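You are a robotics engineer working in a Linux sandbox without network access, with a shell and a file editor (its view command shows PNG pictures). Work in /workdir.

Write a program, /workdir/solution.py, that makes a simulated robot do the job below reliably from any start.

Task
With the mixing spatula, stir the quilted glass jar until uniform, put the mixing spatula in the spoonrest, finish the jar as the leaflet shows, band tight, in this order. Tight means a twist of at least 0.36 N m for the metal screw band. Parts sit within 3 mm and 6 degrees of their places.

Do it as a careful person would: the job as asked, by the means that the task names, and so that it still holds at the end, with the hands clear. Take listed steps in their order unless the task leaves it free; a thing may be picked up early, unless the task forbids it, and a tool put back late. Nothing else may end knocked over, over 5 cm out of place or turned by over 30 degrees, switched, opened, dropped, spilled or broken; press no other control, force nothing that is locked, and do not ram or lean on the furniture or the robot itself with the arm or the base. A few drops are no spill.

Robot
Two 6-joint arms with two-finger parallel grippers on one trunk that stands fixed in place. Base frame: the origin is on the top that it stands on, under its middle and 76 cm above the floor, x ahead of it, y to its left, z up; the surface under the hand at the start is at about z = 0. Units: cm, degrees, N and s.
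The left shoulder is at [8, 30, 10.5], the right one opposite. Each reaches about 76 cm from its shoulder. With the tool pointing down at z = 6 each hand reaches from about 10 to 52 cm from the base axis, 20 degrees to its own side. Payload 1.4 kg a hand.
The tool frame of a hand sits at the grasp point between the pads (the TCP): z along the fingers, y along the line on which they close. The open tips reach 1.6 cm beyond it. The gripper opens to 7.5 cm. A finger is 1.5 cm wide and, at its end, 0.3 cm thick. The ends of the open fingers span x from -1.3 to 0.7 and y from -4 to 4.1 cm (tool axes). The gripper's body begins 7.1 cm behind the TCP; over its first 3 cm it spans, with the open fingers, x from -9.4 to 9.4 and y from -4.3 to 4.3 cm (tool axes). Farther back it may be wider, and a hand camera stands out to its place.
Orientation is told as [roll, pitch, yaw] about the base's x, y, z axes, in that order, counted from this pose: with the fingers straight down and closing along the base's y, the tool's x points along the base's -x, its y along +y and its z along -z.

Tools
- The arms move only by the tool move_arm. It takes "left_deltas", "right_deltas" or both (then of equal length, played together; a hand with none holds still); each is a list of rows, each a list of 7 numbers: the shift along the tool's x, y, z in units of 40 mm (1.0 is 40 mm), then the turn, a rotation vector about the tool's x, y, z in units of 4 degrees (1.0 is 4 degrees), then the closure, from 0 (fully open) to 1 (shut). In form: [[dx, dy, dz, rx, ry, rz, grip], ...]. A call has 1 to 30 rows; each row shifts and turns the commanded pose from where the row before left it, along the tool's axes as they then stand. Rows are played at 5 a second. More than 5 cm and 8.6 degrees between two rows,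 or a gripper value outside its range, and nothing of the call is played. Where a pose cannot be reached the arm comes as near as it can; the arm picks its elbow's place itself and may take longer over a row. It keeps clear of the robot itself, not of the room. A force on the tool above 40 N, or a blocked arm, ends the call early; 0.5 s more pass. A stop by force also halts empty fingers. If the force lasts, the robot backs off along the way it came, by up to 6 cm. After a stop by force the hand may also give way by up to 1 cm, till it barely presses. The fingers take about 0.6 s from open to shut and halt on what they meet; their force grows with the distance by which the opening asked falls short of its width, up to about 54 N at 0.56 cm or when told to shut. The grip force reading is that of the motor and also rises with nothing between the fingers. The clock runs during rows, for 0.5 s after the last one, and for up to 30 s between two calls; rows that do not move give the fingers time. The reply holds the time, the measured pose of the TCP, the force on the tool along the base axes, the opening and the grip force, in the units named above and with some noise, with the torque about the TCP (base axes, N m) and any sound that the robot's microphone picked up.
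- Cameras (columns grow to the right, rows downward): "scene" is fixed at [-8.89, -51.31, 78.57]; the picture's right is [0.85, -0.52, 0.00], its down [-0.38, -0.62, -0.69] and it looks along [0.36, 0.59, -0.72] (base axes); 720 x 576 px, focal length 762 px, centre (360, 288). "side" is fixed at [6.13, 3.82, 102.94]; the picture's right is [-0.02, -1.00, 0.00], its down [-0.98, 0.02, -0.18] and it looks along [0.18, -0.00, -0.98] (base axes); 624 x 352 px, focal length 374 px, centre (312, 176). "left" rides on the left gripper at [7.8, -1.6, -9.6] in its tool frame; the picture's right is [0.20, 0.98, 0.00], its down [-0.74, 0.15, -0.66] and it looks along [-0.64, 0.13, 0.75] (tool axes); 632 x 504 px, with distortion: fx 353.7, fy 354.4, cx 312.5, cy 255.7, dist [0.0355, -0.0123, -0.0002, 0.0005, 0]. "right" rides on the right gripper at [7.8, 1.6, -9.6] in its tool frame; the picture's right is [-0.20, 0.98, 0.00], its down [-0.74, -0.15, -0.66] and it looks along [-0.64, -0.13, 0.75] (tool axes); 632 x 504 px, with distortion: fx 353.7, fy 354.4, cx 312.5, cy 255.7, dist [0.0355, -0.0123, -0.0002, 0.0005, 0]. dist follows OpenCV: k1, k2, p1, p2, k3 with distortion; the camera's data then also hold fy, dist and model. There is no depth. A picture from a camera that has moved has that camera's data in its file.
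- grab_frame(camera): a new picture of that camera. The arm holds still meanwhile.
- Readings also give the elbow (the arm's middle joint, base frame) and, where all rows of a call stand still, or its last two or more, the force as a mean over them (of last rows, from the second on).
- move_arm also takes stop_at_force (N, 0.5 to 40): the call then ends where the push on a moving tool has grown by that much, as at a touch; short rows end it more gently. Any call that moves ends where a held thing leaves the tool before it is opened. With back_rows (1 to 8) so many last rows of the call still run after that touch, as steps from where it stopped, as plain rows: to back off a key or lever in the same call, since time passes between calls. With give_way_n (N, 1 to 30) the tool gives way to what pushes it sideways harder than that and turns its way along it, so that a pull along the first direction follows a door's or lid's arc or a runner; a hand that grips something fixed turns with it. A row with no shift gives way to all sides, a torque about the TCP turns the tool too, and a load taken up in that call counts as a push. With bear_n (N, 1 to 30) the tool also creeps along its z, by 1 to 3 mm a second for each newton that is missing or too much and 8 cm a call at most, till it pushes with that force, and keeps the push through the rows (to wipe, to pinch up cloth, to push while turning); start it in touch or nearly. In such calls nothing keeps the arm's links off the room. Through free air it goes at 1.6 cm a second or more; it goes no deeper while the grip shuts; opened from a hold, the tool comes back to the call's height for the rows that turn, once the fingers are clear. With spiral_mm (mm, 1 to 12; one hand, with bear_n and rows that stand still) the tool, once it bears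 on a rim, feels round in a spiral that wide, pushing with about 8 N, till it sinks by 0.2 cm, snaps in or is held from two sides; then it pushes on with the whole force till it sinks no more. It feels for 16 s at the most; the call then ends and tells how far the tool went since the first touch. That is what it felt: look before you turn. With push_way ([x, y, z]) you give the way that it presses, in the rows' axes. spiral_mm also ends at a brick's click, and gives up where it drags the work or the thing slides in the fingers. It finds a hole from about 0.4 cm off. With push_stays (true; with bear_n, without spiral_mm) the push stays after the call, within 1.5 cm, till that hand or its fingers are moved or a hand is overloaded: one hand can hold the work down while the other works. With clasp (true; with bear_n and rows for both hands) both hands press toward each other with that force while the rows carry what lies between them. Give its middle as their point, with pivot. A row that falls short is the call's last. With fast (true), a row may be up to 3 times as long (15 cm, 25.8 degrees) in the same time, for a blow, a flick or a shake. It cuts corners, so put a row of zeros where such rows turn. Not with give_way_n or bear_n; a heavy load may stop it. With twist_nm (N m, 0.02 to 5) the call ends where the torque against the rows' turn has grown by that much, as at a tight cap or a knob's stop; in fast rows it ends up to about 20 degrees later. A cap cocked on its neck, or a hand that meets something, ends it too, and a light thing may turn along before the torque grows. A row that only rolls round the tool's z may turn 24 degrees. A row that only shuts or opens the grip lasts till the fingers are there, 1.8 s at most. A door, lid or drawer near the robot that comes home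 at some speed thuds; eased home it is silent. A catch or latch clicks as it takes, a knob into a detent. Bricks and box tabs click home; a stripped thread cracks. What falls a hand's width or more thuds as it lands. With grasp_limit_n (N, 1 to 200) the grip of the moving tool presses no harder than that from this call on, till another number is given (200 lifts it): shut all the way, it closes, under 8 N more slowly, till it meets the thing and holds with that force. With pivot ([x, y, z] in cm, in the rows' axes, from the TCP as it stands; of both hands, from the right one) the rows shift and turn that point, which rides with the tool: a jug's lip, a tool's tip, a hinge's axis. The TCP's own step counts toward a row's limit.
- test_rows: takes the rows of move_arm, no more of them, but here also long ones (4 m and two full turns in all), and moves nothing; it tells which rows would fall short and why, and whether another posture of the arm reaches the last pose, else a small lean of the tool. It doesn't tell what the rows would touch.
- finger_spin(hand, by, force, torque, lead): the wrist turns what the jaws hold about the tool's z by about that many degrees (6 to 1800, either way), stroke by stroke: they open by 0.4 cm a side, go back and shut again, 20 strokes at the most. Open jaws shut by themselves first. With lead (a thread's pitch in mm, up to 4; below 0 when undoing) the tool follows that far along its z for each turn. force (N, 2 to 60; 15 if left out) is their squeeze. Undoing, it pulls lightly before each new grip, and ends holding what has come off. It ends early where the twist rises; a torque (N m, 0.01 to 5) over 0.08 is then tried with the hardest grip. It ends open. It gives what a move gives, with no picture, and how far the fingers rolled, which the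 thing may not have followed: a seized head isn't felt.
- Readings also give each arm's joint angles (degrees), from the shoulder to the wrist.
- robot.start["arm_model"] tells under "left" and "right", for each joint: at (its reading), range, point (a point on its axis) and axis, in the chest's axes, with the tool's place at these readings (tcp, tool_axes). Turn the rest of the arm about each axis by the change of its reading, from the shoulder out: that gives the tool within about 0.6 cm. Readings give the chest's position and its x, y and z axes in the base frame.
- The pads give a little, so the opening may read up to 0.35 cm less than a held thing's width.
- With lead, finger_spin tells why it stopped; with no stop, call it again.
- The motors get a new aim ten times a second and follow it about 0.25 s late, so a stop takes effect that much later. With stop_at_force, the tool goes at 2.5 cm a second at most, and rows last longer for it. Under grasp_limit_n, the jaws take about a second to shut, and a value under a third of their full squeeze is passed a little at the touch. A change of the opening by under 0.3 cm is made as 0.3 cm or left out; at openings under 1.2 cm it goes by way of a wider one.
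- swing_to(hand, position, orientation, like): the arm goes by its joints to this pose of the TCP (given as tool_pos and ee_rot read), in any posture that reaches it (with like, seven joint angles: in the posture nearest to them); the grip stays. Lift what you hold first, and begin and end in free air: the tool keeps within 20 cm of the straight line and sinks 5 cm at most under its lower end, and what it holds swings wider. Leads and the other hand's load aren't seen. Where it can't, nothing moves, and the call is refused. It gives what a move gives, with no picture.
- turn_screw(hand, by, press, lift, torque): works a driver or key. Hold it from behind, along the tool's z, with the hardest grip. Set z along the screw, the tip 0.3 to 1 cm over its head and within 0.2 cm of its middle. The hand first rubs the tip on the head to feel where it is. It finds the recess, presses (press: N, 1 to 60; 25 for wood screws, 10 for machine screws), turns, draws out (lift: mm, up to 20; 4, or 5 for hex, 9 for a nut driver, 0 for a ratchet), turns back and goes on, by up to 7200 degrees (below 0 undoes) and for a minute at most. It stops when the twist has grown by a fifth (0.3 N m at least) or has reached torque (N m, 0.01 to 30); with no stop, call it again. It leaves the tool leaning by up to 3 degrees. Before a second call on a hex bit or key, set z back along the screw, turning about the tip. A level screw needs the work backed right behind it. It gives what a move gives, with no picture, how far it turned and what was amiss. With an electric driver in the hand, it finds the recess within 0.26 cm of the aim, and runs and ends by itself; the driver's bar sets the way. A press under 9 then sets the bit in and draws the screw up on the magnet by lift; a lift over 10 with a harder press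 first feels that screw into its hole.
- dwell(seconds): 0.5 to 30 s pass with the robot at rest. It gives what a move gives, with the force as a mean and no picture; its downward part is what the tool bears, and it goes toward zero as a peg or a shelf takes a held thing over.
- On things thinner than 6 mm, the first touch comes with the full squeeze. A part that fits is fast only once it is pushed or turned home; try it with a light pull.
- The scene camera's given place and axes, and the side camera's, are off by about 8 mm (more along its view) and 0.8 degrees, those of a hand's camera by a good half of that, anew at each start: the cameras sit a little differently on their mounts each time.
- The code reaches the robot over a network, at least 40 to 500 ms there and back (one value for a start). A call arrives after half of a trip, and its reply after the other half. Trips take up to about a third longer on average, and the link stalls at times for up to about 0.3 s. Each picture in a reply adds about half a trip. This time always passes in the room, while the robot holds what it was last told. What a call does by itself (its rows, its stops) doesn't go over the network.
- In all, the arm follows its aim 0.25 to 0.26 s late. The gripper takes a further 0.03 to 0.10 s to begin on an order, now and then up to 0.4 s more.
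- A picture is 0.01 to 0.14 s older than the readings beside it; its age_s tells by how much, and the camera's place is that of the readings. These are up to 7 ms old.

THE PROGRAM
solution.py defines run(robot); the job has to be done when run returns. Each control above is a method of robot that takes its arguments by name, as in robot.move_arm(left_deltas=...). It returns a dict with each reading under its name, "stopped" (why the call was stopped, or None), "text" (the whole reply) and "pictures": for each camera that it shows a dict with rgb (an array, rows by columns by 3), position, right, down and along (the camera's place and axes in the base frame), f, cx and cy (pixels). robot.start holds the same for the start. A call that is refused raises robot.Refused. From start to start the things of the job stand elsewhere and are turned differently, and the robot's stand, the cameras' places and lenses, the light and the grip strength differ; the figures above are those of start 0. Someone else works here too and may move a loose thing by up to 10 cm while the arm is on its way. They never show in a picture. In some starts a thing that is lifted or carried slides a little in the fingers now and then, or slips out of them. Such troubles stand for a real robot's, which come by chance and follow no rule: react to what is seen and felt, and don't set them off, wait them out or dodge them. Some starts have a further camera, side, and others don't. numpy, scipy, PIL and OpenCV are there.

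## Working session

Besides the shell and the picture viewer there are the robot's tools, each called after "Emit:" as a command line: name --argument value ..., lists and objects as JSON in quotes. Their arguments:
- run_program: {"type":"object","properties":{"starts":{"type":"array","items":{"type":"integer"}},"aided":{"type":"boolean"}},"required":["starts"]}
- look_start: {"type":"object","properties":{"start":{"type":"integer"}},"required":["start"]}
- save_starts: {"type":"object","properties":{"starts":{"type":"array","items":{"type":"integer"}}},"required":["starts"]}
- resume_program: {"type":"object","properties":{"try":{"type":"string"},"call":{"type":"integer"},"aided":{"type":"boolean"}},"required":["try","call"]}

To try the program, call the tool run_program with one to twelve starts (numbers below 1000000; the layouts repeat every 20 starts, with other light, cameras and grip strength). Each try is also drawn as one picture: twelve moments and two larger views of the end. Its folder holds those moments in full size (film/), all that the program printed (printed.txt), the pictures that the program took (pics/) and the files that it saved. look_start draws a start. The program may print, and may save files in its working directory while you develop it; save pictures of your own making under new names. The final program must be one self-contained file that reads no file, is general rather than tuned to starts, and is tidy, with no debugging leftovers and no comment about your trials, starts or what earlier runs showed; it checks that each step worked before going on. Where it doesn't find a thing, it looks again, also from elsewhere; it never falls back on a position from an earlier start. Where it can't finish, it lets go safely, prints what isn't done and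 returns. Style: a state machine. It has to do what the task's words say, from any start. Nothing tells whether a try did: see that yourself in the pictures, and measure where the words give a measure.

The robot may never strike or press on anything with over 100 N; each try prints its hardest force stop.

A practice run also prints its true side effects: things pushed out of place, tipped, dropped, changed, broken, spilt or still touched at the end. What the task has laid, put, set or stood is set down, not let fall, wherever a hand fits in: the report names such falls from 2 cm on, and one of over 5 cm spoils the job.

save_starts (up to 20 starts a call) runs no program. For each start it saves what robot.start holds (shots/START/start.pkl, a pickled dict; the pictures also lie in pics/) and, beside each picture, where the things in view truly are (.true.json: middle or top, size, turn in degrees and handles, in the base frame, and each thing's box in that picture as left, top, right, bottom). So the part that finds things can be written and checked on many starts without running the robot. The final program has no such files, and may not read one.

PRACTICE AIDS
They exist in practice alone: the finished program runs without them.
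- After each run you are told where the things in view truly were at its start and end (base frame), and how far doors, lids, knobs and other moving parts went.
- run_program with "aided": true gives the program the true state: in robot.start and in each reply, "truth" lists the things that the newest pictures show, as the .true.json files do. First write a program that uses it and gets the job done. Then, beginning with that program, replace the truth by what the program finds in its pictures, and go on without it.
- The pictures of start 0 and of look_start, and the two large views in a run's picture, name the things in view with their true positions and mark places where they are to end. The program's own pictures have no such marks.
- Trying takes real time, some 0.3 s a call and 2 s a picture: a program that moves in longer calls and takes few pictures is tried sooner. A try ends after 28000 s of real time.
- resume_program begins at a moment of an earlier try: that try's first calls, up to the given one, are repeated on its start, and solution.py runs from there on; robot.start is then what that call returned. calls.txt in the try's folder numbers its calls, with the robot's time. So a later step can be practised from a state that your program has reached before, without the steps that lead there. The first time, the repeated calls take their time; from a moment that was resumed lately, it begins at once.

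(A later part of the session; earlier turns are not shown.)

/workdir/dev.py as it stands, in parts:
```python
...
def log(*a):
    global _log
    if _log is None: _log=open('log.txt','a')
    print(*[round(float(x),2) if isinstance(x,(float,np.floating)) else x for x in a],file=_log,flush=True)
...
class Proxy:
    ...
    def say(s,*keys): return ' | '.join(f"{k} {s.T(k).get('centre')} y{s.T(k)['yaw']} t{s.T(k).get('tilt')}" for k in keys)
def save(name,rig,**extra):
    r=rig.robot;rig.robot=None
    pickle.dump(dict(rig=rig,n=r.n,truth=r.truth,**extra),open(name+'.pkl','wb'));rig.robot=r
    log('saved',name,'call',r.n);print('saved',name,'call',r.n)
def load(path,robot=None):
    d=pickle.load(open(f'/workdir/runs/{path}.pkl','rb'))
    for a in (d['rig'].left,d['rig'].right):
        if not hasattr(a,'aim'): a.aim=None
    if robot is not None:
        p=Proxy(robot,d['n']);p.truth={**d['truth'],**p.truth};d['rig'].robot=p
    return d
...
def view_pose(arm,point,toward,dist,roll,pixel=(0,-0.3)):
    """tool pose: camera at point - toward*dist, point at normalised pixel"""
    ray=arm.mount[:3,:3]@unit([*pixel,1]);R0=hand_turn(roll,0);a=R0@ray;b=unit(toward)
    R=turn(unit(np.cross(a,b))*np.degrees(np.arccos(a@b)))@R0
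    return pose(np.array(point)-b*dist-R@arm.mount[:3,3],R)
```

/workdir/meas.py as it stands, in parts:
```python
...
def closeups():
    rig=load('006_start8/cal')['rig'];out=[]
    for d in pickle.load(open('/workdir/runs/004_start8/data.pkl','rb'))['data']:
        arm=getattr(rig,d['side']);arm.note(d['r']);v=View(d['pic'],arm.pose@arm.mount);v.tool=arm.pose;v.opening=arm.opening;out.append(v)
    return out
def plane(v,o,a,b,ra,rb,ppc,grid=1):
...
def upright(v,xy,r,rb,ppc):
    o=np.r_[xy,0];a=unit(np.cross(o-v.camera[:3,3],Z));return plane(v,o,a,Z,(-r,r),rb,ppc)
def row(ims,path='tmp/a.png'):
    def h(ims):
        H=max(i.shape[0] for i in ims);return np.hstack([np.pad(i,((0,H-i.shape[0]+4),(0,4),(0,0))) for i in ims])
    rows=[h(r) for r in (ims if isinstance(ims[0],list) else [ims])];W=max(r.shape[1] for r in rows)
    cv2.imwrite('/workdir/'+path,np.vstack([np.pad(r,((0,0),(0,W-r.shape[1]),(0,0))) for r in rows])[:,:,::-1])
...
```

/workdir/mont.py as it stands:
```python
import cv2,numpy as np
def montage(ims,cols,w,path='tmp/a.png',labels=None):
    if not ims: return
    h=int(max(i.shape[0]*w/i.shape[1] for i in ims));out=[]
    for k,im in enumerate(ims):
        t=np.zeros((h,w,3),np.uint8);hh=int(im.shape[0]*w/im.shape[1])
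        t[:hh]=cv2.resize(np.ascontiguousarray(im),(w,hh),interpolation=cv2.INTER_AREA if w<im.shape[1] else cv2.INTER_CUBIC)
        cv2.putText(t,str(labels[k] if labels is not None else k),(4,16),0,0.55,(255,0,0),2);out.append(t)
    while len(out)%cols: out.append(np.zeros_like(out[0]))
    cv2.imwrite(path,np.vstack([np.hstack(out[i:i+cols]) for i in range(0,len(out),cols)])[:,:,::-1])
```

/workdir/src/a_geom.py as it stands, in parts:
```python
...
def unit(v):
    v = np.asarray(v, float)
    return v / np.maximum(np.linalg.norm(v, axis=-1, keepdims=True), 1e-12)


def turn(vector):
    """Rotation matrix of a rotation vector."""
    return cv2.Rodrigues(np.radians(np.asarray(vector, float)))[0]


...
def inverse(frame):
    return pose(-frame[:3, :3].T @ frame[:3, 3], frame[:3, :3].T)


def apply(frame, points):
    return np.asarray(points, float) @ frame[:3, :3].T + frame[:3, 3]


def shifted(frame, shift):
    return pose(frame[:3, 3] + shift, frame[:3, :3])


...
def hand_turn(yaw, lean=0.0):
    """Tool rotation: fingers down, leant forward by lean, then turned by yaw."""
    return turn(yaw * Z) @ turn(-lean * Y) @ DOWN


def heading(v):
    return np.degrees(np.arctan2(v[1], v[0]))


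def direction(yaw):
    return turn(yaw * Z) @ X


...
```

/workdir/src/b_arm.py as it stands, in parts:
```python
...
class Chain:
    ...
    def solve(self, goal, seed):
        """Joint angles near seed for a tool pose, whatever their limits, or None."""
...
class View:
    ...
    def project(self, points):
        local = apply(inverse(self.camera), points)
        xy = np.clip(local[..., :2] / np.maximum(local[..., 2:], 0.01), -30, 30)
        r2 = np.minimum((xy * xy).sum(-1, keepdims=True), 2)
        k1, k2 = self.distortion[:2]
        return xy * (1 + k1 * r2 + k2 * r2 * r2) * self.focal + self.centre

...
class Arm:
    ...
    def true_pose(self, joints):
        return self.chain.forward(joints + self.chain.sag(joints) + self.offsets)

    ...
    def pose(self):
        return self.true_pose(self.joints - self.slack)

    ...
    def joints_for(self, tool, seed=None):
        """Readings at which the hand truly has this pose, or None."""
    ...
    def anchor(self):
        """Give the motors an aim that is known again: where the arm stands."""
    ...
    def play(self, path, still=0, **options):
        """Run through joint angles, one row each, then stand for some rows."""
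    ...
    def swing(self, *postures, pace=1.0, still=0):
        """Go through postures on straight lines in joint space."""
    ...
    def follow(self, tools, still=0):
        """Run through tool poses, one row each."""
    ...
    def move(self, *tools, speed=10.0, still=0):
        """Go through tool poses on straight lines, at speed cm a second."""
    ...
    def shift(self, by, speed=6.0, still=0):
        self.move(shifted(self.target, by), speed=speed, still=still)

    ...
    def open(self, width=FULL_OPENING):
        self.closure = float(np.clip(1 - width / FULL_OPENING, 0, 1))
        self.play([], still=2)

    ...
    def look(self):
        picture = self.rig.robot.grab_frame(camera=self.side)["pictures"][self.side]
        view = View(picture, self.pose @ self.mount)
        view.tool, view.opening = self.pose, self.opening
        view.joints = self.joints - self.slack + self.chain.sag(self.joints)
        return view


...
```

Emit:
resume_program --try "009_start8" --call 89 --aided true

```text
start 8: the program ran to its end; ended at 664 s after 116 calls; force stops 0; side effects: spatula is still touched; picture: runs/012_start8/film.png
truly, at the start (base frame, cm): mixing spatula middle [24.7, -13.4, 0.3], turned -8.0 degrees; quilted glass jar middle [31.1, 5.1, 5.1], turned -90.0 degrees; spoonrest inside top [42.0, -7.5, 0.4], turned -90.0 degrees; flat metal lid middle [26.0, 14.8, 2.1], turned -86.0 degrees; round scrub label middle [42.6, 30.9, 3.9], turned -88.0 degrees; jar collar middle [41.9, 12.6, 1.7], turned -88.0 degrees; small wooden scoop middle [46.0, 24.6, 4.5], turned -88.0 degrees; essential oil vial middle [46.1, 19.1, 3.6], turned -88.0 degrees; metal screw band middle [28.5, 24.9, 0.8], turned -60.0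 degrees; jar finishing board middle [42.5, 20.0, 2.0], turned -88.0 degrees; lid middle [33.5, 41.5, 7.5], turned -80.0 degrees; vanilla cap middle [26.0, 34.5, 9.8], turned -78.0 degrees; medium measuring spoon middle [30.9, -25.0, 0.6], turned 7.0 degrees; small measuring spoon middle [29.1, -29.9, 0.5], turned -2.0 degrees; lavender oil bottle middle [33.5, 41.5, 4.0], turned -80.0 degrees; vanilla extract bottle middle [26.0, 34.5, 5.1], turned -78.0 degrees
truly, at the end (base frame, cm): mixing spatula middle [47.0, -15.5, 20.8], turned 142.0 degrees; quilted glass jar middle [31.1, 5.1, 5.1], turned -90.0 degrees; spoonrest inside top [42.0, -7.5, 0.4], turned -90.0 degrees; flat metal lid middle [26.0, 14.8, 2.1], turned -86.0 degrees; round scrub label middle [42.6, 30.9, 3.9], turned -88.0 degrees; jar collar middle [41.9, 12.6, 1.7], turned -88.0 degrees; small wooden scoop middle [46.0, 24.6, 4.5], turned -88.0 degrees; essential oil vial middle [46.1, 19.1, 3.6], turned -88.0 degrees; metal screw band middle [28.5, 24.9, 0.8], turned -60.0 degrees; wooden lid rest middle [26.0, 14.8, 1.0], turned -86.0 degrees; vanilla cap middle [26.0, 34.5, 9.8], turned -78.0 degrees; vanilla extract bottle middle [26.0, 34.5, 5.1], turned -78.0 degrees; large measuring spoon middle [31.5, -4.2, 0.9], turned 20.0 degrees; jar finishing board middle [42.5, 20.0, 2.0], turned -88.0 degrees; ramekin middle [51.5, -23.0, 2.3], turned -90.0 degrees; lid middle [33.5, 41.5, 7.5], turned -80.0 degrees
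saved out call 205
```

```bash
cd /workdir; d=$(ls -d runs/* | tail -1); echo $d; cat $d/log.txt; cp $d/m.png tmp/a.png
```

```text
runs/012_start8
[20.69 11.18 92.66 74.53 72.31 81.8 ]
0 spatula [46.9, -15.5, 20.8] y76.0 t90 | quilted [31.1, 5.1, 5.1] y-90.0 t0 F [ 0.28 -0.58  0.68] [ 0.1  -0.18 -0.25 -0.68 -0.05  0.13]
1 spatula [46.8, -15.5, 20.9] y152.0 t90 | quilted [31.1, 5.1, 5.1] y-90.0 t0 F [-1.12  0.75 -0.74] [ 0.05 -0.21 -0.25 -0.68  0.95 -0.38]
2 spatula [46.9, -15.5, 20.8] y154.0 t90 | quilted [31.1, 5.1, 5.1] y-90.0 t0 F [-0.3   0.24 -0.26] [ 0.15 -0.13 -0.32 -0.69  1.07 -0.41]
3 spatula [47.0, -15.6, 20.8] y169.0 t90 | quilted [31.1, 5.1, 5.1] y-90.0 t0 F [-1.28  1.   -0.69] [ 0.16 -0.22 -0.3  -0.78  0.9  -0.27]
4 spatula [46.9, -15.5, 20.8] y143.0 t90 | quilted [31.1, 5.1, 5.1] y-90.0 t0 F [-1.35  0.78 -0.77] [ 0.05 -0.22 -0.28 -0.68  0.99 -0.29]
5 spatula [47.0, -15.6, 20.7] y160.0 t90 | quilted [31.1, 5.1, 5.1] y-90.0 t0 F [-0.3   0.39 -0.08] [ 0.2  -0.23 -0.41 -0.78  0.98 -0.49]
6 spatula [46.9, -15.6, 20.8] y95.0 t90 | quilted [31.1, 5.1, 5.1] y-90.0 t0 F [-1.68  0.63 -0.87] [ 0.1  -0.29 -0.27 -0.76  0.73 -0.34]
7 spatula [46.9, -15.5, 20.8] y141.0 t90 | quilted [31.1, 5.1, 5.1] y-90.0 t0 F [ 0.15  0.27 -0.01] [ 0.11 -0.15 -0.25 -0.77  0.82 -0.45]
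saved out call 205
```

View /workdir/tmp/a.png

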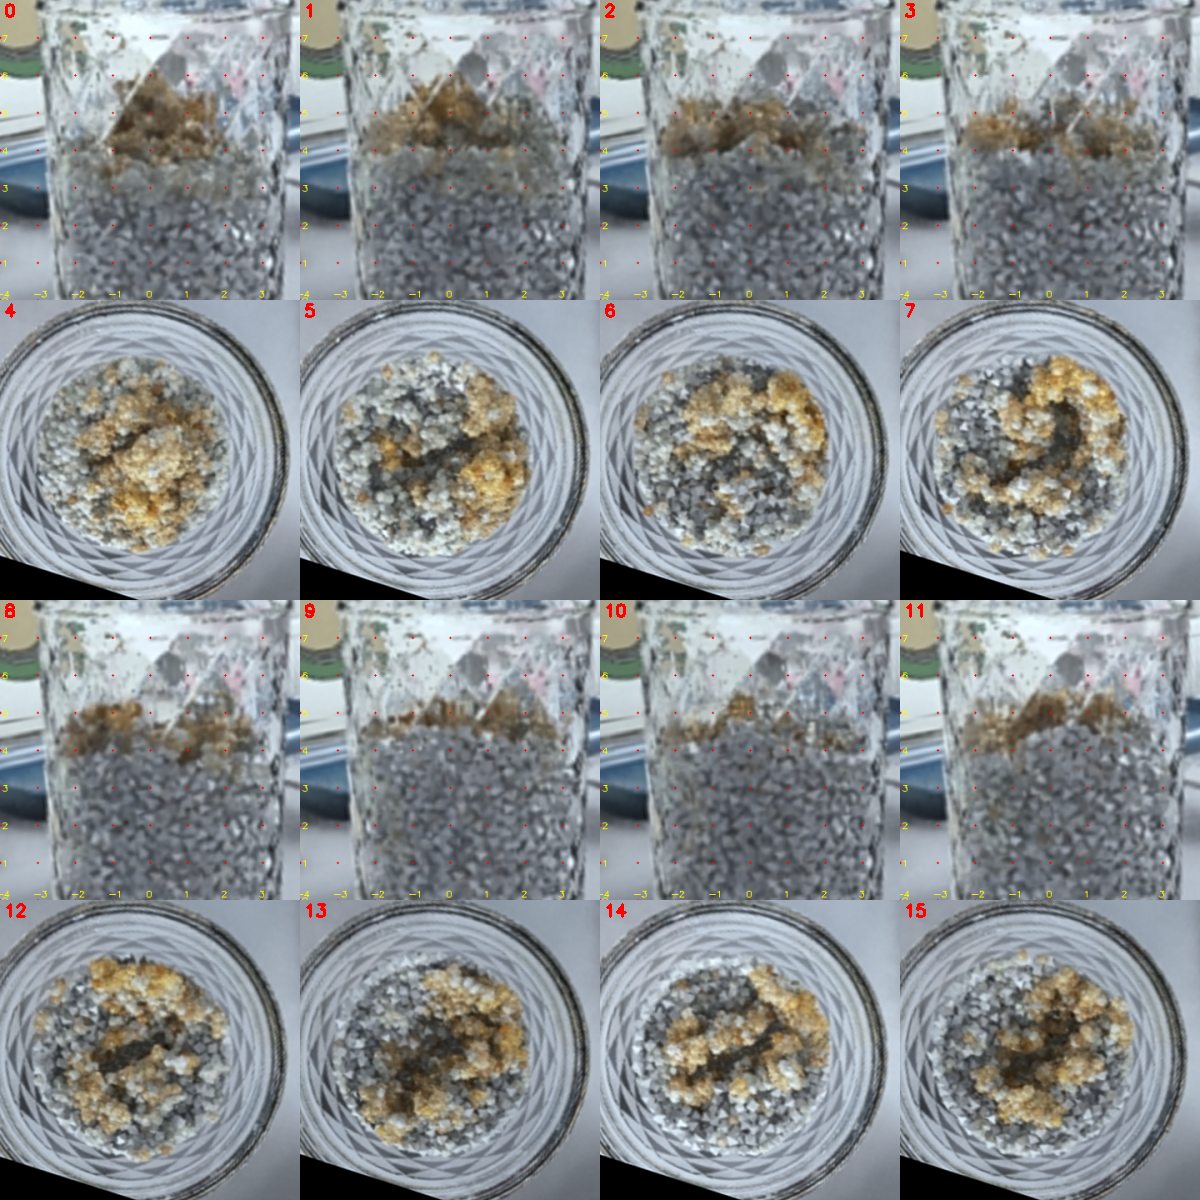

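```bash
cd /workdir
cat > mixlab.py <<'E'
from dev import *
from meas import upright,plane
def mixrun(robot,P):
    d=load('009_start8/in',robot);rig=d['rig'];R=rig.robot;arm=rig.right;L=rig.left
    ims=[];V=[];tipl=d['tipl'];c=shifted(d['c'],[-.1,-.15,0]);tip0=apply(c,tipl);n=direction(120);u=direction(30)
    def tool(p):
        a,b,h,ta,tb=(list(p)+[0,0])[:5]   # tip along u, along n, height; handle-at-mouth offsets relative to the tip
        ax=unit(ta*u+tb*n+8.5*Z);Rr=turn(np.degrees(np.cross(Z,ax)))@c[:3,:3]
        return pose(tip0+a*u+b*n+h*Z-Rr@tipl,Rr)
    def snap(a,top=False):
        v=a.look();V.append(v);im=plane(v,[30.6,5.1,4.5],X,Y,(-3.5,3.5),(-3.5,3.5),45,0) if top else upright(v,[31.1,5.1],3.5,(-.5,6.5),45);ims.append(im)
        if top: log(len(ims)//2-1,R.t,R.say('spatula','quilted'),'F',arm.force)
    try:
        L.anchor();arm.anchor();q=arm.joints_for(shifted(c,10*Z),arm.goal)
        qs=L.joints_for(pose([26.5,10.5,12.5],hand_turn(-50,25)));qs=L.joints_for(pose([27.5,9.8,6.5],hand_turn(-50,40)));qa=L.goal.copy()
        qt=L.joints_for(view_pose(L,[31.1,5.1,5],-Z,20.5,60,(0,-.45)))
        for p in P:
            p=[tool(x) for x in p]
            arm.move(c,p[0],speed=5);arm.follow(p);arm.move(c,shifted(c,10*Z),speed=5)
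            arm.swing(q-[35,0,0,0,0,0],still=1);L.swing(qs,still=2);snap(L);L.swing(qa)
            L.shift([0,0,7],speed=10);qm=L.goal.copy();L.swing(qt,still=2);snap(L,True);L.swing(qm,qa)
            arm.swing(q,still=1)
        save('out',rig,c=c,V=V,**{k:d[k] for k in ('hold','up','mid','tipl')})
    finally: montage(ims[0::2]+ims[1::2],len(ims)//2,315,'m.png')
S=lambda a:np.sin(np.radians(a));C=lambda a:np.cos(np.radians(a))
def screw(turns,way=1,a=1.2,b=1.8,step=20,lag=90,m=1.8,h=-.5):
    return [(a*C(t),b*S(t),h,m*C(t-way*lag)-a*C(t),m*S(t-way*lag)-b*S(t)) for t in way*np.arange(0,360*turns+1,step)]
def fold(k,h=-.5):
    out=[]
    for i in range(k):
        s=(-1)**i;a=(0,.7,-.7)[i%3];b=(1.9,1.4,1.4)[i%3]
        key=np.array([(a,-s*b,4.5,0,0),(a,-s*b,h,0,0),(a,s*b,h,0,-2*s*b),(a,s*b,4.5,0,-2*s*b),(a,s*b,4.5,0,0)])
        for p,q,m in zip(key,key[1:],(4,6,4,5)): out+=list(np.linspace(p,q,m+1)[1:])
    return out
E
cat > t.py <<'E'
from mixlab import *
d=load('009_start8/in');arm=d['rig'].right;tipl=d['tipl'];c=d['c'];tip0=apply(c,tipl);n=direction(120);u=direction(30)
def tool(p):
        a,b,h,ta,tb=(list(p)+[0,0])[:5]
        ax=unit(ta*u+tb*n+8.5*Z);Rr=turn(np.degrees(np.cross(Z,ax)))@c[:3,:3]
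        return pose(tip0+a*u+b*n+h*Z-Rr@tipl,Rr)
for p in (screw(1),fold(2)):
  q=arm.goal;Q=[]
  for x in p: q=arm.joints_for(tool(x),q);Q.append(q)
  Q=np.array(Q);print(Q.min(0),Q.max(0),np.abs(np.diff(Q,axis=0)).max(0))
E
python t.py
```

```text
[24.2  15.69 70.6  44.24  8.47 54.73] [ 36.37  48.99 104.82  90.78  40.02  97.39] [ 2.62  7.05  8.   13.12  6.07  9.64]
[23.59 25.99 69.9  56.9   4.85 11.46] [ 36.56  58.17  88.19 129.97  41.44  96.8 ] [ 2.27  9.47  5.32 28.17  5.18 32.73]
```

```bash
cd /workdir; python - <<'E'
s=open('mixlab.py').read()
a=s.index("    def tool(p):");b=s.index("    def snap")
s=s[:a]+s[b:]
s=s.replace("""            p=[tool(x) for x in p]
            arm.move(c,p[0],speed=5);arm.follow(p);arm.move(c,shifted(c,10*Z),speed=5)
""","""            p=np.array([(list(x)+[0,0])[:5] for x in p]);p=np.vstack([np.linspace(np.zeros(5),p[0],6),p,np.linspace(p[-1],np.zeros(5),6)])
            arm.move(c,speed=5);arm.play(postures(arm,tip0,tipl,p));arm.move(c,shifted(c,10*Z),speed=5)
""")
s+='''
def postures(arm,tip0,tipl,P,lam=25):
    q=arm.goal;Q=[]
    for a,b,h,ta,tb in P:
        for _ in range(3):
            yaw=q[0]+arm.offsets[0]-90;n=direction(yaw+180);u=direction(yaw+90)
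            ax=unit(ta*u+tb*n+8.5*Z);Rr=turn(np.degrees(np.cross(Z,ax)))@hand_turn(yaw,lam-90)
            q=arm.joints_for(pose(tip0+a*u+b*n+h*Z-Rr@tipl,Rr),Q[-1] if Q else arm.goal)
        Q.append(q)
    return Q
'''
open('mixlab.py','w').write(s)
E
cat > t.py <<'E'
from mixlab import *
d=load('009_start8/in');arm=d['rig'].right;tipl=d['tipl'];c=d['c'];tip0=apply(c,tipl)
for p in (screw(1),fold(2)):
  Q=np.array(postures(arm,tip0,tipl,p));print(Q.min(0),Q.max(0),np.abs(np.diff(Q,axis=0)).max(0))
  B=np.array([apply(arm.true_pose(q),[[-10.3,s,-7] for s in(-4,4)]+[[-4.5,0,-4.1],[-1.7,0,0]]) for q in Q]);k=B[:,0,2].argmin();print(B[k])
E
python t.py
```

```text
[23.99 16.44 67.68 34.02  6.67 81.39] [ 36.02  43.02 110.02  80.17  39.47  90.67] [ 2.34  5.03  7.7  11.52  5.7   3.93]
[[33.51 -8.46  6.19]
 [40.83 -5.27  6.64]
 [35.36 -3.44 11.62]
 [33.44  0.66 13.66]]
[23.37 24.81 59.57 39.31 -0.35 87.06] [ 36.55  34.01 105.64  84.2   41.02  87.28] [2.25 1.77 5.56 4.48 5.11 0.19]
[[32.48 -8.21  4.33]
 [39.82 -5.03  4.32]
 [34.93 -3.81 10.04]
 [33.27  0.03 12.72]]
```

```bash
cd /workdir; sed -i 's/-2\*s\*b)/-s*min(2*b,3.0))/g' mixlab.py; cat > last.sh <<'E'
cd /workdir; d=$(ls -d runs/* | tail -1); echo $d; cat $d/log.txt; cp $d/m.png tmp/a.png; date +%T
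E
cat > solution.py <<'E'
import sys; sys.path.insert(0,'/workdir')
from mixlab import *
def run(robot): mixrun(robot,[screw(5,1,1.1,1.6,m=1.6)+screw(5,-1,1.1,1.6,m=1.6)]*4)
E
```

```text
(no output)
```

Emit:
resume_program --try "009_start8" --call 89 --aided true

```text
start 8: the program crashed; ended at 178 s after 8 calls; force stops 0; side effects: spatula is still touched; picture: runs/013_start8/film.png
truly, at the start (base frame, cm): mixing spatula middle [24.7, -13.4, 0.3], turned -8.0 degrees; quilted glass jar middle [31.1, 5.1, 5.1], turned -90.0 degrees; spoonrest inside top [42.0, -7.5, 0.4], turned -90.0 degrees; flat metal lid middle [26.0, 14.8, 2.1], turned -86.0 degrees; round scrub label middle [42.6, 30.9, 3.9], turned -88.0 degrees; jar collar middle [41.9, 12.6, 1.7], turned -88.0 degrees; small wooden scoop middle [46.0, 24.6, 4.5], turned -88.0 degrees; essential oil vial middle [46.1, 19.1, 3.6], turned -88.0 degrees; metal screw band middle [28.5, 24.9, 0.8], turned -60.0 degrees; jar finishing board middle [42.5, 20.0, 2.0], turned -88.0 degrees; lid middle [33.5, 41.5, 7.5], turned -80.0 degrees; vanilla cap middle [26.0, 34.5, 9.8], turned -78.0 degrees; medium measuring spoon middle [30.9, -25.0, 0.6], turned 7.0 degrees; small measuring spoon middle [29.1, -29.9, 0.5], turned -2.0 degrees; lavender oil bottle middle [33.5, 41.5, 4.0], turned -80.0 degrees; vanilla extract bottle middle [26.0, 34.5, 5.1], turned -78.0 degrees
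truly, at the end (base frame, cm): mixing spatula middle [31.9, 6.8, 10.2], turned -90.0 degrees; quilted glass jar middle [31.1, 5.1, 5.1], turned -90.0 degrees; spoonrest inside top [42.0, -7.5, 0.4], turned -90.0 degrees; flat metal lid middle [26.0, 14.8, 2.1], turned -86.0 degrees; round scrub label middle [42.6, 30.9, 3.9], turned -88.0 degrees; jar collar middle [41.9, 12.6, 1.7], turned -88.0 degrees; small wooden scoop middle [46.0, 24.6, 4.5], turned -88.0 degrees; essential oil vial middle [46.1, 19.1, 3.6], turned -88.0 degrees; metal screw band middle [28.5, 24.9, 0.8], turned -60.0 degrees; wooden lid rest middle [26.0, 14.8, 1.0], turned -86.0 degrees; large measuring spoon middle [31.5, -4.2, 0.9], turned 20.0 degrees; vanilla cap middle [26.0, 34.5, 9.8], turned -78.0 degrees; vanilla extract bottle middle [26.0, 34.5, 5.1], turned -78.0 degrees; jar finishing board middle [42.5, 20.0, 2.0], turned -88.0 degrees; spoonrest middle [42.0, -7.5, 0.6], turned -90.0 degrees; jar leaflet middle [59.5, 7.6, 13.3], turned -90.0 degrees
Traceback (most recent call last):
  File "/workdir/src/b_arm.py", line 206, in send
    reply = self.rig.call("move_arm", **{f"{self.side}_deltas": rows}, **options)
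  File "/workdir/src/b_arm.py", line 285, in call
    reply = getattr(self.robot, name)(**arguments)
  File "/workdir/dev.py", line 24, in f
    try: rep=getattr(s.r,name)(**kw)
             ~~~~~~~~~~~~~~~~~^^^^^^
Refused: row 8 steps farther than a row can; nothing moved

During handling of the above exception, another exception occurred:

Traceback (most recent call last):
  File "solution.py", line 3, in run
    def run(robot): mixrun(robot,[screw(5,1,1.1,1.6,m=1.6)+screw(5,-1,1.1,1.6,m=1.6)]*4)
                    ~~~~~~^^^^^^^^^^^^^^^^^^^^^^^^^^^^^^^^^^^^^^^^^^^^^^^^^^^^^^^^^^^^^^
  File "/workdir/mixlab.py", line 15, in mixrun
    arm.move(c,speed=5);arm.play(postures(arm,tip0,tipl,p));arm.move(c,shifted(c,10*Z),speed=5)
                        ~~~~~~~~^^^^^^^^^^^^^^^^^^^^^^^^^^^
  File "/workdir/src/b_arm.py", line 193, in play
    self.send(rows, **options)
    ~~~~~~~~~^^^^^^^^^^^^^^^^^
  File "/workdir/src/b_arm.py", line 209, in send
    raise StepFailed(f"a move of the {self.side} arm was refused: {refusal}")
core.StepFailed: a move of the right arm was refused: row 8 steps farther than a row can; nothing moved
```

```bash
cd /workdir; sh last.sh; cp tmp/a.png tmp/b.png; cat > solution.py <<'E'
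import sys; sys.path.insert(0,'/workdir')
from mixlab import *
def run(robot): mixrun(robot,[fold(12)]*4)
E
```

```text
runs/013_start8
# 96 move_arm REFUSED row 8 steps farther than a row can; nothing moved
16:51:44cp: cannot stat 'runs/013_start8/m.png': No such file or directory
```

Emit:
resume_program --try "009_start8" --call 89 --aided true

```text
start 8: the program ran to its end; ended at 494 s after 78 calls; force stops 0; side effects: spatula is still touched; picture: runs/014_start8/film.png
truly, at the start (base frame, cm): mixing spatula middle [24.7, -13.4, 0.3], turned -8.0 degrees; quilted glass jar middle [31.1, 5.1, 5.1], turned -90.0 degrees; spoonrest inside top [42.0, -7.5, 0.4], turned -90.0 degrees; flat metal lid middle [26.0, 14.8, 2.1], turned -86.0 degrees; round scrub label middle [42.6, 30.9, 3.9], turned -88.0 degrees; jar collar middle [41.9, 12.6, 1.7], turned -88.0 degrees; small wooden scoop middle [46.0, 24.6, 4.5], turned -88.0 degrees; essential oil vial middle [46.1, 19.1, 3.6], turned -88.0 degrees; metal screw band middle [28.5, 24.9, 0.8], turned -60.0 degrees; jar finishing board middle [42.5, 20.0, 2.0], turned -88.0 degrees; lid middle [33.5, 41.5, 7.5], turned -80.0 degrees; vanilla cap middle [26.0, 34.5, 9.8], turned -78.0 degrees; medium measuring spoon middle [30.9, -25.0, 0.6], turned 7.0 degrees; small measuring spoon middle [29.1, -29.9, 0.5], turned -2.0 degrees; lavender oil bottle middle [33.5, 41.5, 4.0], turned -80.0 degrees; vanilla extract bottle middle [26.0, 34.5, 5.1], turned -78.0 degrees
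truly, at the end (base frame, cm): mixing spatula middle [31.4, 5.3, 20.8], turned -43.0 degrees; quilted glass jar middle [31.1, 5.3, 5.1], turned -89.0 degrees; flat metal lid middle [26.0, 14.8, 2.1], turned -86.0 degrees; round scrub label middle [42.6, 30.9, 3.9], turned -88.0 degrees; jar collar middle [41.9, 12.6, 1.7], turned -88.0 degrees; small wooden scoop middle [46.0, 24.6, 4.5], turned -88.0 degrees; essential oil vial middle [46.1, 19.1, 3.6], turned -88.0 degrees; metal screw band middle [28.5, 24.9, 0.8], turned -60.0 degrees; wooden lid rest middle [26.0, 14.8, 1.0], turned -86.0 degrees; vanilla cap middle [26.0, 34.5, 9.8], turned -78.0 degrees; vanilla extract bottle middle [26.0, 34.5, 5.1], turned -78.0 degrees; large measuring spoon middle [31.5, -4.2, 0.9], turned 20.0 degrees; jar finishing board middle [42.5, 20.0, 2.0], turned -88.0 degrees; lid middle [33.5, 41.5, 7.5], turned -80.0 degrees; lavender oil bottle middle [33.5, 41.5, 4.0], turned -80.0 degrees; spoonrest middle [42.0, -7.5, 0.6], turned -90.0 degrees
saved out call 167
```

```bash
cd /workdir; sh last.sh; python -c "
import cv2,numpy as np
a,b=cv2.imread('tmp/a.png'),cv2.imread('tmp/b.png');W=max(a.shape[1],b.shape[1])
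cv2.imwrite('tmp/a.png',np.vstack([np.pad(x,((0,0),(0,W-x.shape[1]),(0,0))) for x in(b,a)]))"
```

```text
runs/014_start8
0 228.7 spatula [47.0, -15.7, 20.9] y-72.0 t89 | quilted [31.1, 5.1, 5.1] y-90.0 t0 F [ 0.43  0.58 -0.2 ]
1 313.8 spatula [46.9, -15.9, 20.9] y-82.0 t88 | quilted [31.2, 5.2, 5.1] y-89.0 t0 F [-0.5   0.5   0.19]
2 399.2 spatula [46.9, -15.7, 20.9] y-75.0 t88 | quilted [31.1, 5.3, 5.1] y-89.0 t0 F [-1.01  0.55 -0.4 ]
3 484.6 spatula [47.0, -15.7, 20.9] y-67.0 t89 | quilted [31.1, 5.3, 5.1] y-89.0 t0 F [-0.44  0.23 -0.62]
saved out call 167
17:30:10
```

View /workdir/tmp/a.png

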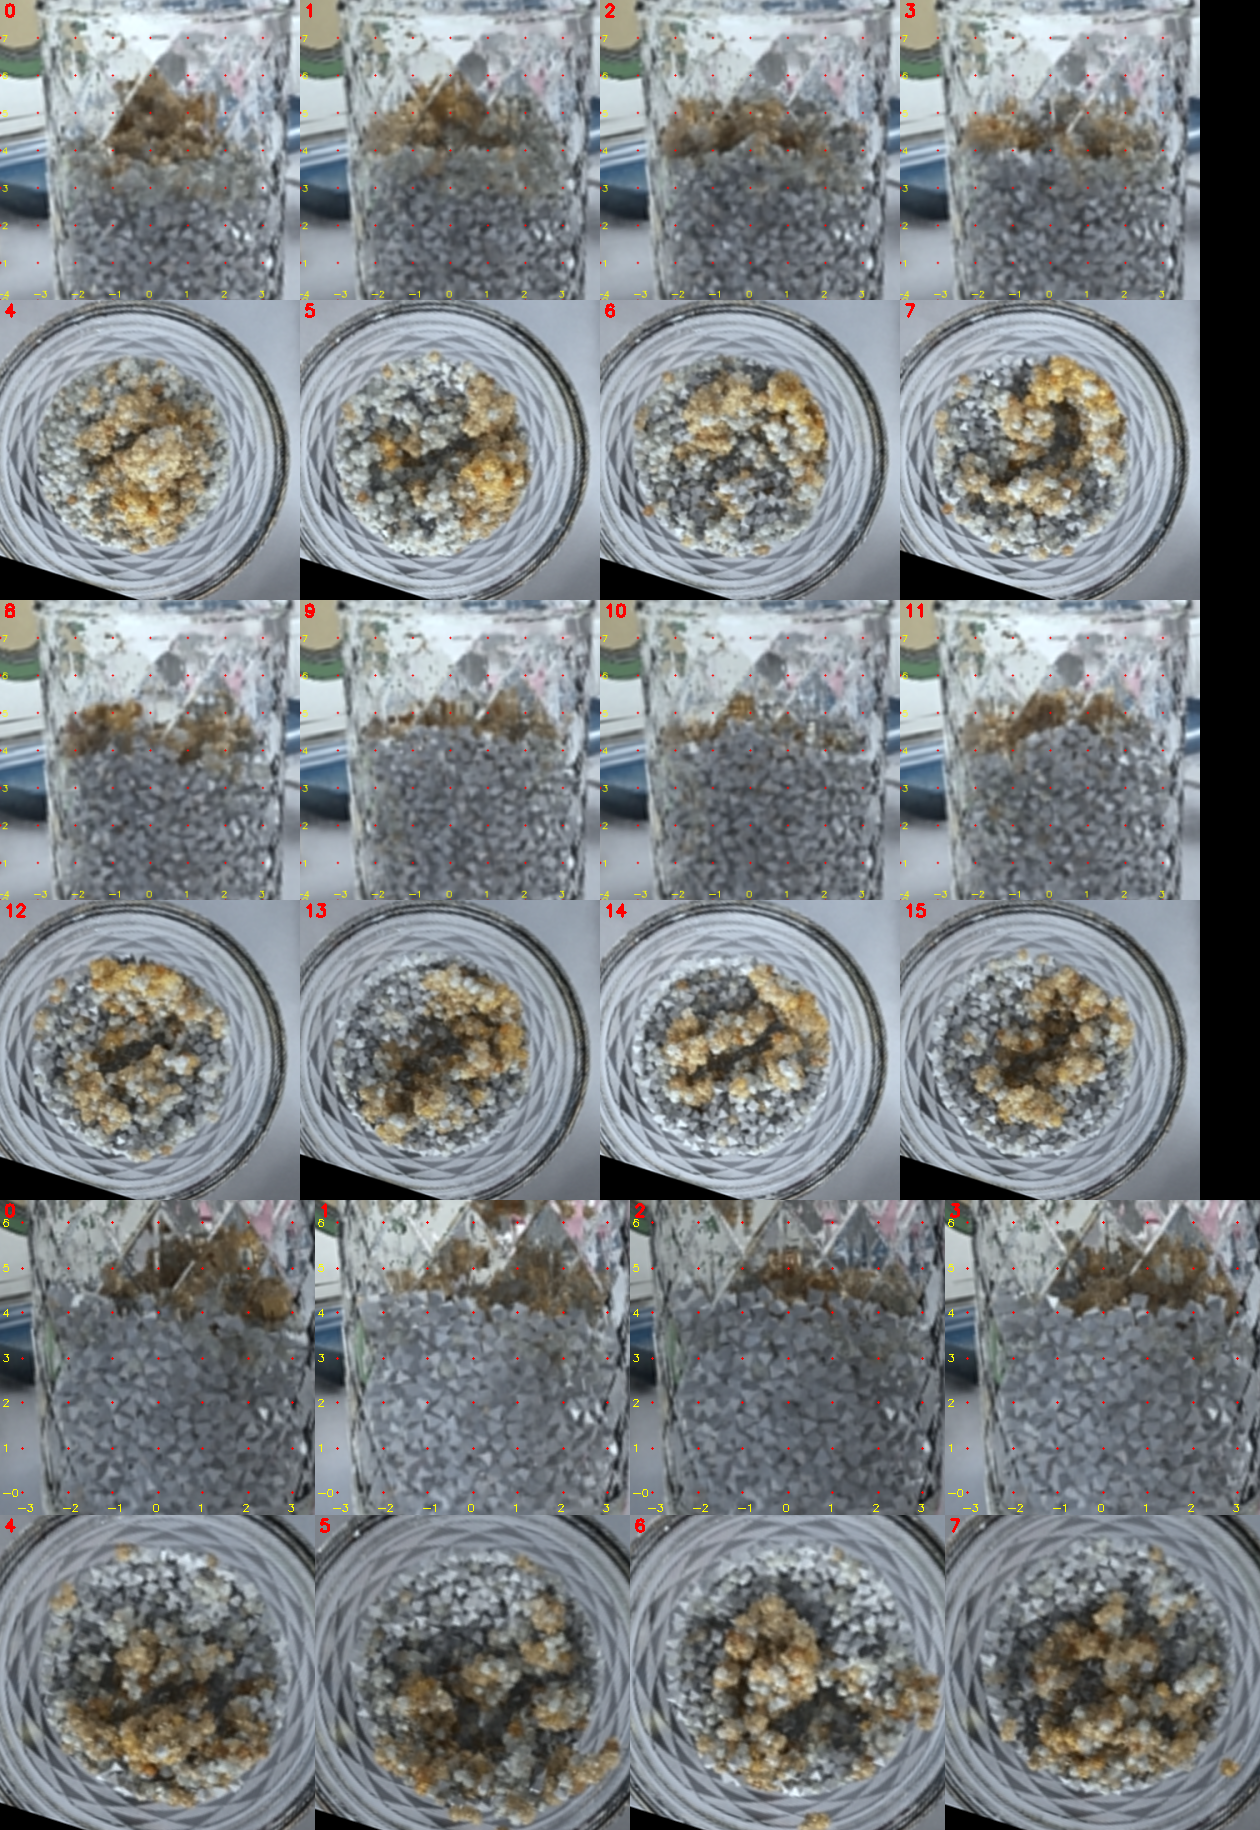

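```bash
cd /workdir; for d in runs/00[6-9]* runs/01*; do echo $d $(stat -c %y $d/solution.py | cut -c12-19) $(stat -c %y $d/film.png | cut -c12-19) $(stat -c %w $d | cut -c12-19); done; ls -l --time-style=full-iso runs/012_start8/pics/*.png runs/014_start8/pics/*.png | awk '{print substr($7,1,8), $9}' | tail -26; nproc; uptime
```

```text
runs/006_start0 13:44:33 00:00:00 13:44:33
runs/006_start13 13:44:33 00:00:00 13:44:33
runs/006_start8 13:44:33 00:00:00 13:44:33
runs/007_start8 13:59:22 00:00:00 13:59:22
runs/008_start8 14:04:21 00:00:00 14:04:21
runs/009_start8 14:12:35 00:00:00 14:12:35
runs/010_start8 14:29:19 00:00:00 14:29:19
runs/011_start8 14:46:32 00:00:00 14:46:32
runs/012_start8 15:25:38 00:00:00 15:25:38
runs/013_start8 16:46:45 00:00:00 16:46:45
runs/014_start8 16:51:52 00:00:00 16:51:52
00:00:00 runs/012_start8/pics/115_left.png
00:00:00 runs/012_start8/pics/121_left.png
00:00:00 runs/012_start8/pics/125_left.png
00:00:00 runs/012_start8/pics/136_left.png
00:00:00 runs/012_start8/pics/140_left.png
00:00:00 runs/012_start8/pics/150_left.png
00:00:00 runs/012_start8/pics/154_left.png
00:00:00 runs/012_start8/pics/166_left.png
00:00:00 runs/012_start8/pics/169_left.png
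00:00:00 runs/012_start8/pics/182_left.png
00:00:00 runs/012_start8/pics/185_left.png
00:00:00 runs/012_start8/pics/202_left.png
00:00:00 runs/012_start8/pics/206_left.png
00:00:00 runs/012_start8/pics/223_left.png
00:00:00 runs/012_start8/pics/226_left.png
00:00:00 runs/012_start8/pics/252_left.png
00:00:00 runs/012_start8/pics/255_left.png
00:00:00 runs/014_start8/pics/116_left.png
00:00:00 runs/014_start8/pics/136_left.png
00:00:00 runs/014_start8/pics/140_left.png
00:00:00 runs/014_start8/pics/160_left.png
00:00:00 runs/014_start8/pics/164_left.png
00:00:00 runs/014_start8/pics/183_left.png
00:00:00 runs/014_start8/pics/187_left.png
00:00:00 runs/014_start8/pics/205_left.png
00:00:00 runs/014_start8/pics/210_left.png
2
 17:30:40 up  4:46,  0 users,  load average: 0.30, 0.08, 0.02
```

```bash
cd /workdir
cat > t.py <<'E'
from meas import *
V=closeups()
row([[V[22].rgb[:400],V[23].rgb[:400]],[V[24].rgb[:400],V[14].rgb[:400]]])
for k in (22,23,24,14): print(V[k].camera[:3,3])
E
python t.py
```

```text
[21.92 22.03 13.6 ]
[17.86 13.88 15.59]
[25.07  8.19 23.07]
[ 17.3  -14.25  14.36]
```

View /workdir/tmp/a.png

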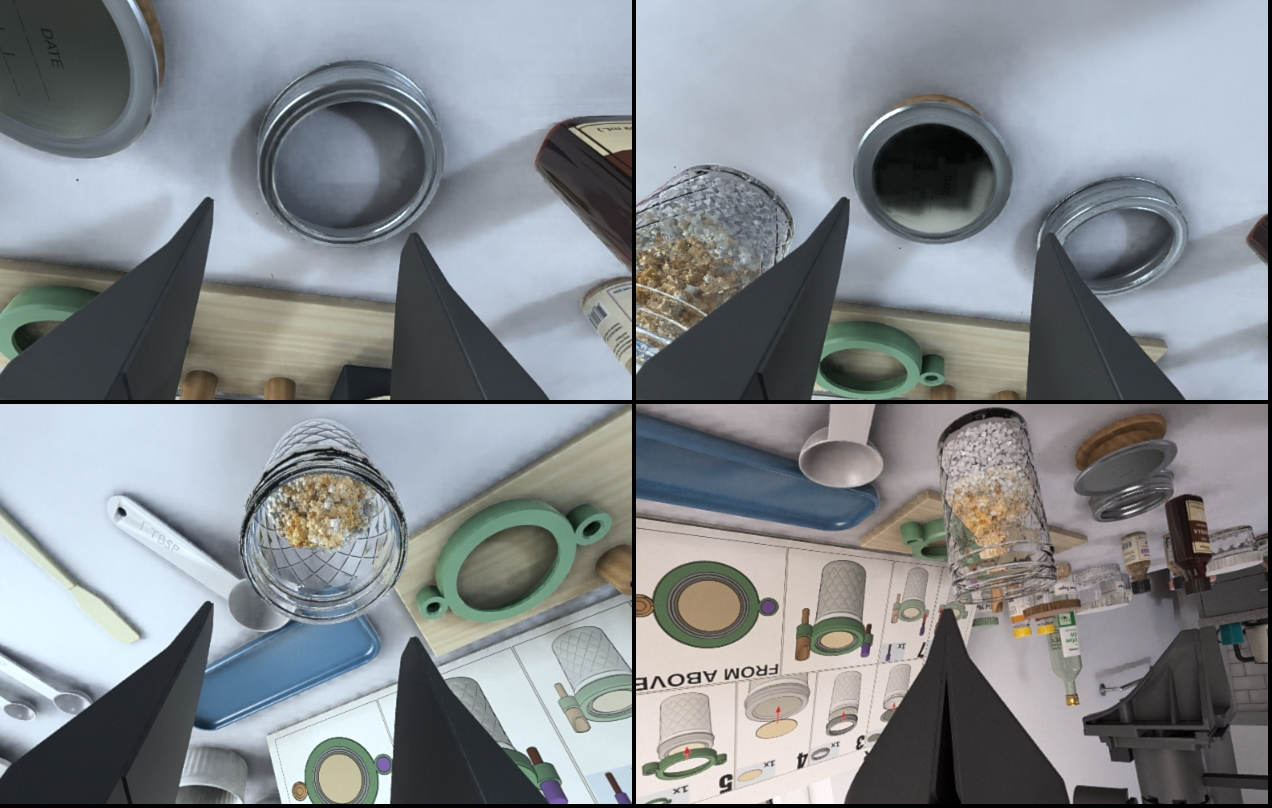

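```bash
cd /workdir; cat > src/d_vision.py <<'E'
# ---------------------------------------------------------------- measuring by edges

FINGER = np.array([[0.7, 0, 1.6], [-0.6, 0, 1.5], [-4.5, 0, -4.1], [-9, 0, -6.5], [1.2, 0, -5.7],
                   [0.7, 0.35, 1.6], [0.9, 0.9, -1.0], [1.4, 2.8, -5.7], [1.4, 2.8, -7.2]])


def clear_mask(view):
    """The part of a hand camera's picture that its own hand leaves free."""
    mask = np.zeros(view.grey.shape, np.uint8)
    mask[2:420, 2:-2] = 1
    for side in (-1, 1):
        corners = (FINGER + Y * view.opening / 2) * (1, side, 1)
        hull = cv2.convexHull(view.project(apply(view.tool, corners)).round().astype(np.int32))
        cv2.fillPoly(mask, [hull], 0)
        cv2.polylines(mask, [hull], True, 0, 7)
    return mask


def sample(image, pixels, method=cv2.INTER_LINEAR):
    return cv2.remap(image, pixels.astype(np.float32), None, method)


class Circle:
    """A level circular edge; arc limits it to a range of angles from the viewer's side."""

    def __init__(self, radius, z, y=0.0, arc=(0, 180)):
        self.radius, self.centre, self.arc = radius, np.array([0, y, z]), arc

    def seen_from(self, eye):
        angles = np.linspace(-180, 180, int(14 + 18 * self.radius), endpoint=False)
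        angles = angles[(np.abs(angles) >= self.arc[0]) & (np.abs(angles) <= self.arc[1])]
        angles = np.radians(angles + heading(eye - self.centre))
        outward = np.c_[np.cos(angles), np.sin(angles), 0 * angles]
        return self.centre + self.radius * outward, np.cross(Z, outward)


class Flanks:
    """The two sides of an upright cylinder or cone, from one (radius, z) to another."""

    def __init__(self, low, high, y=0.0):
        self.low, self.high, self.foot = np.array(low), np.array(high), Y * y

    def seen_from(self, eye):
        eye = eye - self.foot
        slope = (self.high - self.low)[0] / (self.high - self.low)[1]
        radii, heights = np.linspace(self.low, self.high, int(3 + 4 * (self.high - self.low)[1])).T
        cosine = (radii + slope * (eye[2] - heights)) / np.hypot(*eye[:2])
        angles = np.arccos(np.clip(cosine, -1, 1))
        angles = np.r_[angles, -angles] + np.radians(heading(eye))
        outward = np.c_[np.cos(angles), np.sin(angles), 0 * angles]
        points = self.foot + outward * np.tile(radii, 2)[:, None] + np.outer(np.tile(heights, 2), Z)
        return points, unit(Z + slope * outward)


class Outline:
    """A chain of straight edges."""

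    def __init__(self, corners):
        points, tangents = [], []
        for a, b in zip(np.array(corners, float), np.array(corners[1:], float)):
            count = int(3 * np.linalg.norm(b - a)) + 2
            points += list(np.linspace(a, b, 2 * count + 1)[1::2])
            tangents += [unit(b - a)] * count
        self.points, self.tangents = np.array(points), np.array(tangents)

    def seen_from(self, eye):
        return self.points, self.tangents


def edge_strips(edges, frame, view, offsets):
    """Edge strength across each visible edge point, and how a change of pose moves the point."""
    eye = apply(inverse(frame), view.camera[:3, 3])
    points, tangents = (np.vstack(part) for part in zip(*(edge.seen_from(eye) for edge in edges)))
    pixels = view.project(apply(frame, points))
    along = unit(view.project(apply(frame, points + 0.01 * tangents)) - pixels)
    across = along[:, ::-1] * (1, -1)
    motions = [np.broadcast_to(axis, points.shape) for axis in (X, Y, Z)]
    motions += [np.radians(np.cross(axis, points)) for axis in (X, Y, Z)]
    slopes = np.array([((view.project(apply(frame, points + 0.01 * motion)) - pixels) * across).sum(1)
                       for motion in motions]).T / 0.01
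    grid = pixels[:, None] + across[:, None] * offsets[:, None]
    image = cv2.GaussianBlur(np.log(view.rgb + np.float32(25)), (0, 0), 0.7)
    colours = np.mean([sample(image, grid + k * along[:, None]) for k in (-1.5, 0, 1.5)], 0)
    change = ndimage.gaussian_filter1d(colours, 1, axis=1, order=1) / (offsets[1] - offsets[0])
    lightness = change.mean(2, keepdims=True)
    strength = np.sqrt(lightness[..., 0] ** 2 + 4 * ((change - lightness) ** 2).sum(2))
    clear = sample(clear_mask(view), grid, cv2.INTER_NEAREST)
    visible = clear[:, len(offsets) // 2] > 0
    return (strength * clear)[visible], slopes[visible]


def fit_edges(edges, guess, views, spread, seed=0):
    """The pose near guess at which a thing's edges lie on those in the pictures.

    spread is the doubt about its shifts and turns in its own axes. Also gives
    the share of its visible edge that was found.
    """
    spread, offsets = np.array(spread, float), np.arange(-40, 40.1, 0.5)
    random = np.random.default_rng(seed)
    frame, moved, share = guess, np.zeros(6), 0.0
    for width in (1.0, 0.2, 0.0):
        strips = [edge_strips(edges, frame, view, offsets) for view in views]
        strength, slopes = (np.vstack(part) for part in zip(*strips))
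        if len(slopes) < 12:
            return guess, 0.0
        slopes = slopes * spread
        before, here, after = strength[:, :-2], strength[:, 1:-1], strength[:, 2:]
        peaks = (here > before) * (here >= after) * here ** 2 / (here ** 2 + 0.025 ** 2)
        places = offsets[1:-1] + 0.25 * (after - before) / np.maximum(2 * here - before - after, 1e-9)
        places = np.where(peaks > 0, places, 1e3)
        step = best_alignment(peaks, slopes, moved, width, random) if width else np.zeros(6)
        rows = np.arange(len(slopes))
        for tolerance in (2, 1.5, 1, 1, 0.8, 0.8):
            votes = peaks * np.exp(-0.5 * ((places - (slopes @ step)[:, None]) / tolerance) ** 2)
            nearest, weight = places[rows, votes.argmax(1)], votes.max(1)
            step = np.linalg.solve(slopes.T * weight @ slopes + 2 * np.eye(6),
                                   slopes.T @ (weight * nearest) - 2 * moved)
        frame = frame @ pose((step * spread)[:3], turn((step * spread)[3:]))
        moved, share = moved + step, weight.mean()
    return frame, share


def best_alignment(peaks, slopes, moved, width, random):
    """Random search, from coarse to fine, for the step that puts most points on edges."""
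    rows = np.unique(np.linspace(0, len(slopes) - 1, 260).astype(int))
    steps = width * random.normal(size=(4000, 6))
    scale = 1 / np.maximum(np.sqrt((slopes ** 2).mean(0)), 1e-6)
    for blur in (2.5, 1.8, 1.3, 1.0, 0.8):
        kernel = -0.5 * (np.arange(-12, 13) / 2 / blur) ** 2
        field = np.exp(ndimage.grey_dilation(np.log(peaks[rows] + 1e-6), structure=kernel[None]))
        columns = (2 * steps @ slopes[rows].T + field.shape[1] / 2).astype(int)
        scores = field[np.arange(len(rows)), columns.clip(0, field.shape[1] - 1)].mean(1)
        scores -= 0.003 * ((steps + moved) ** 2).sum(1)
        best = steps[np.argsort(-scores)[:60]]
        noise = random.normal(size=(1500, 6)) * np.minimum(0.7 * blur * scale, 0.4)
        steps = np.vstack([best, np.repeat(best, 25, 0) + noise])
    return best[0]


# ---------------------------------------------------------------- finding things

PLAN_SCALE = 5                                       # pixels to the cm
PLAN = np.stack(np.meshgrid(np.arange(4, 58, 1 / PLAN_SCALE), np.arange(-36, 46, 1 / PLAN_SCALE),
                            [0.0], indexing="ij"), -1)[:, :, 0]


class Plan:
    """All views laid onto one level plane, where only what lies at that height is sharp."""

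    def __init__(self, views, z):
        self.points = PLAN + z * Z
        total = np.zeros(PLAN.shape[:2] + (6,), np.float32)
        for view in views:
            pixels = view.project(self.points)
            image = cv2.GaussianBlur(np.log(view.rgb + np.float32(25)), (0, 0), 1)
            mask = clear_mask(view)
            colour = sample(image - np.median(image[::4, ::4][mask[::4, ::4] > 0], 0), pixels)
            way = view.camera[:3, 3] - self.points
            weight = cv2.erode(sample(mask, pixels, cv2.INTER_NEAREST), np.ones((3, 3), np.uint8))
            weight = weight * np.clip(30 * way[..., 2] / (way ** 2).sum(2) - 0.15, 0, 1)
            gx, gy = (cv2.Sobel(colour, cv2.CV_32F, *order) / 8 for order in ((0, 1), (1, 0)))
            power = (gx * gx + gy * gy).mean(2) + 0.025 ** 2
            layers = np.dstack([colour, (gx * gx - gy * gy).mean(2) / power,
                                (2 * gx * gy).mean(2) / power, np.ones_like(power)])
            total += weight[..., None] * layers
        layers = total / (total[..., 5:] + 0.3)
        self.red, self.green, self.blue, self.straight, self.slanted, self.seen = layers.transpose(2, 0, 1)

    def ring(self, radius):
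        """How well each point is the centre of a circular edge."""
        x, y = stamp_axes(radius + 1)
        weight = np.exp(-0.5 * ((np.hypot(x, y) - radius) / 0.12) ** 2)
        weight /= weight.sum() * (x * x + y * y + 1e-9)
        return stamped(self.straight, weight * (x * x - y * y)) + stamped(self.slanted, weight * 2 * x * y)


def stamp_axes(reach, yaw=0.0):
    steps = np.arange(-int(reach * PLAN_SCALE), int(reach * PLAN_SCALE) + 1) / PLAN_SCALE
    x, y = np.meshgrid(steps, steps, indexing="ij")
    c, s, _ = direction(yaw)
    return c * x + s * y, c * y - s * x


def stamped(layer, stamp):
    return cv2.filter2D(np.float32(layer), -1, np.float32(stamp), borderType=cv2.BORDER_CONSTANT)


E
cat > t.py <<'E'
from meas import *
V=load('006_start0/cal')['views'];ims=[[],[]]
for z in (.5,2.2,10):
    t=time.time();p=Plan(V,z);print(time.time()-t)
    ims[0].append(np.uint8(np.clip(np.exp(np.dstack([p.red,p.green,p.blue]))*190-25,0,255))[::-1,::-1])
    e=np.uint8(np.clip(np.hypot(p.straight,p.slanted)*400,0,255))[::-1,::-1];ims[1].append(np.dstack([e]*3))
row(ims)
E
python t.py
```

```text
0.8786664009094238
0.8741912841796875
0.8318114280700684
```

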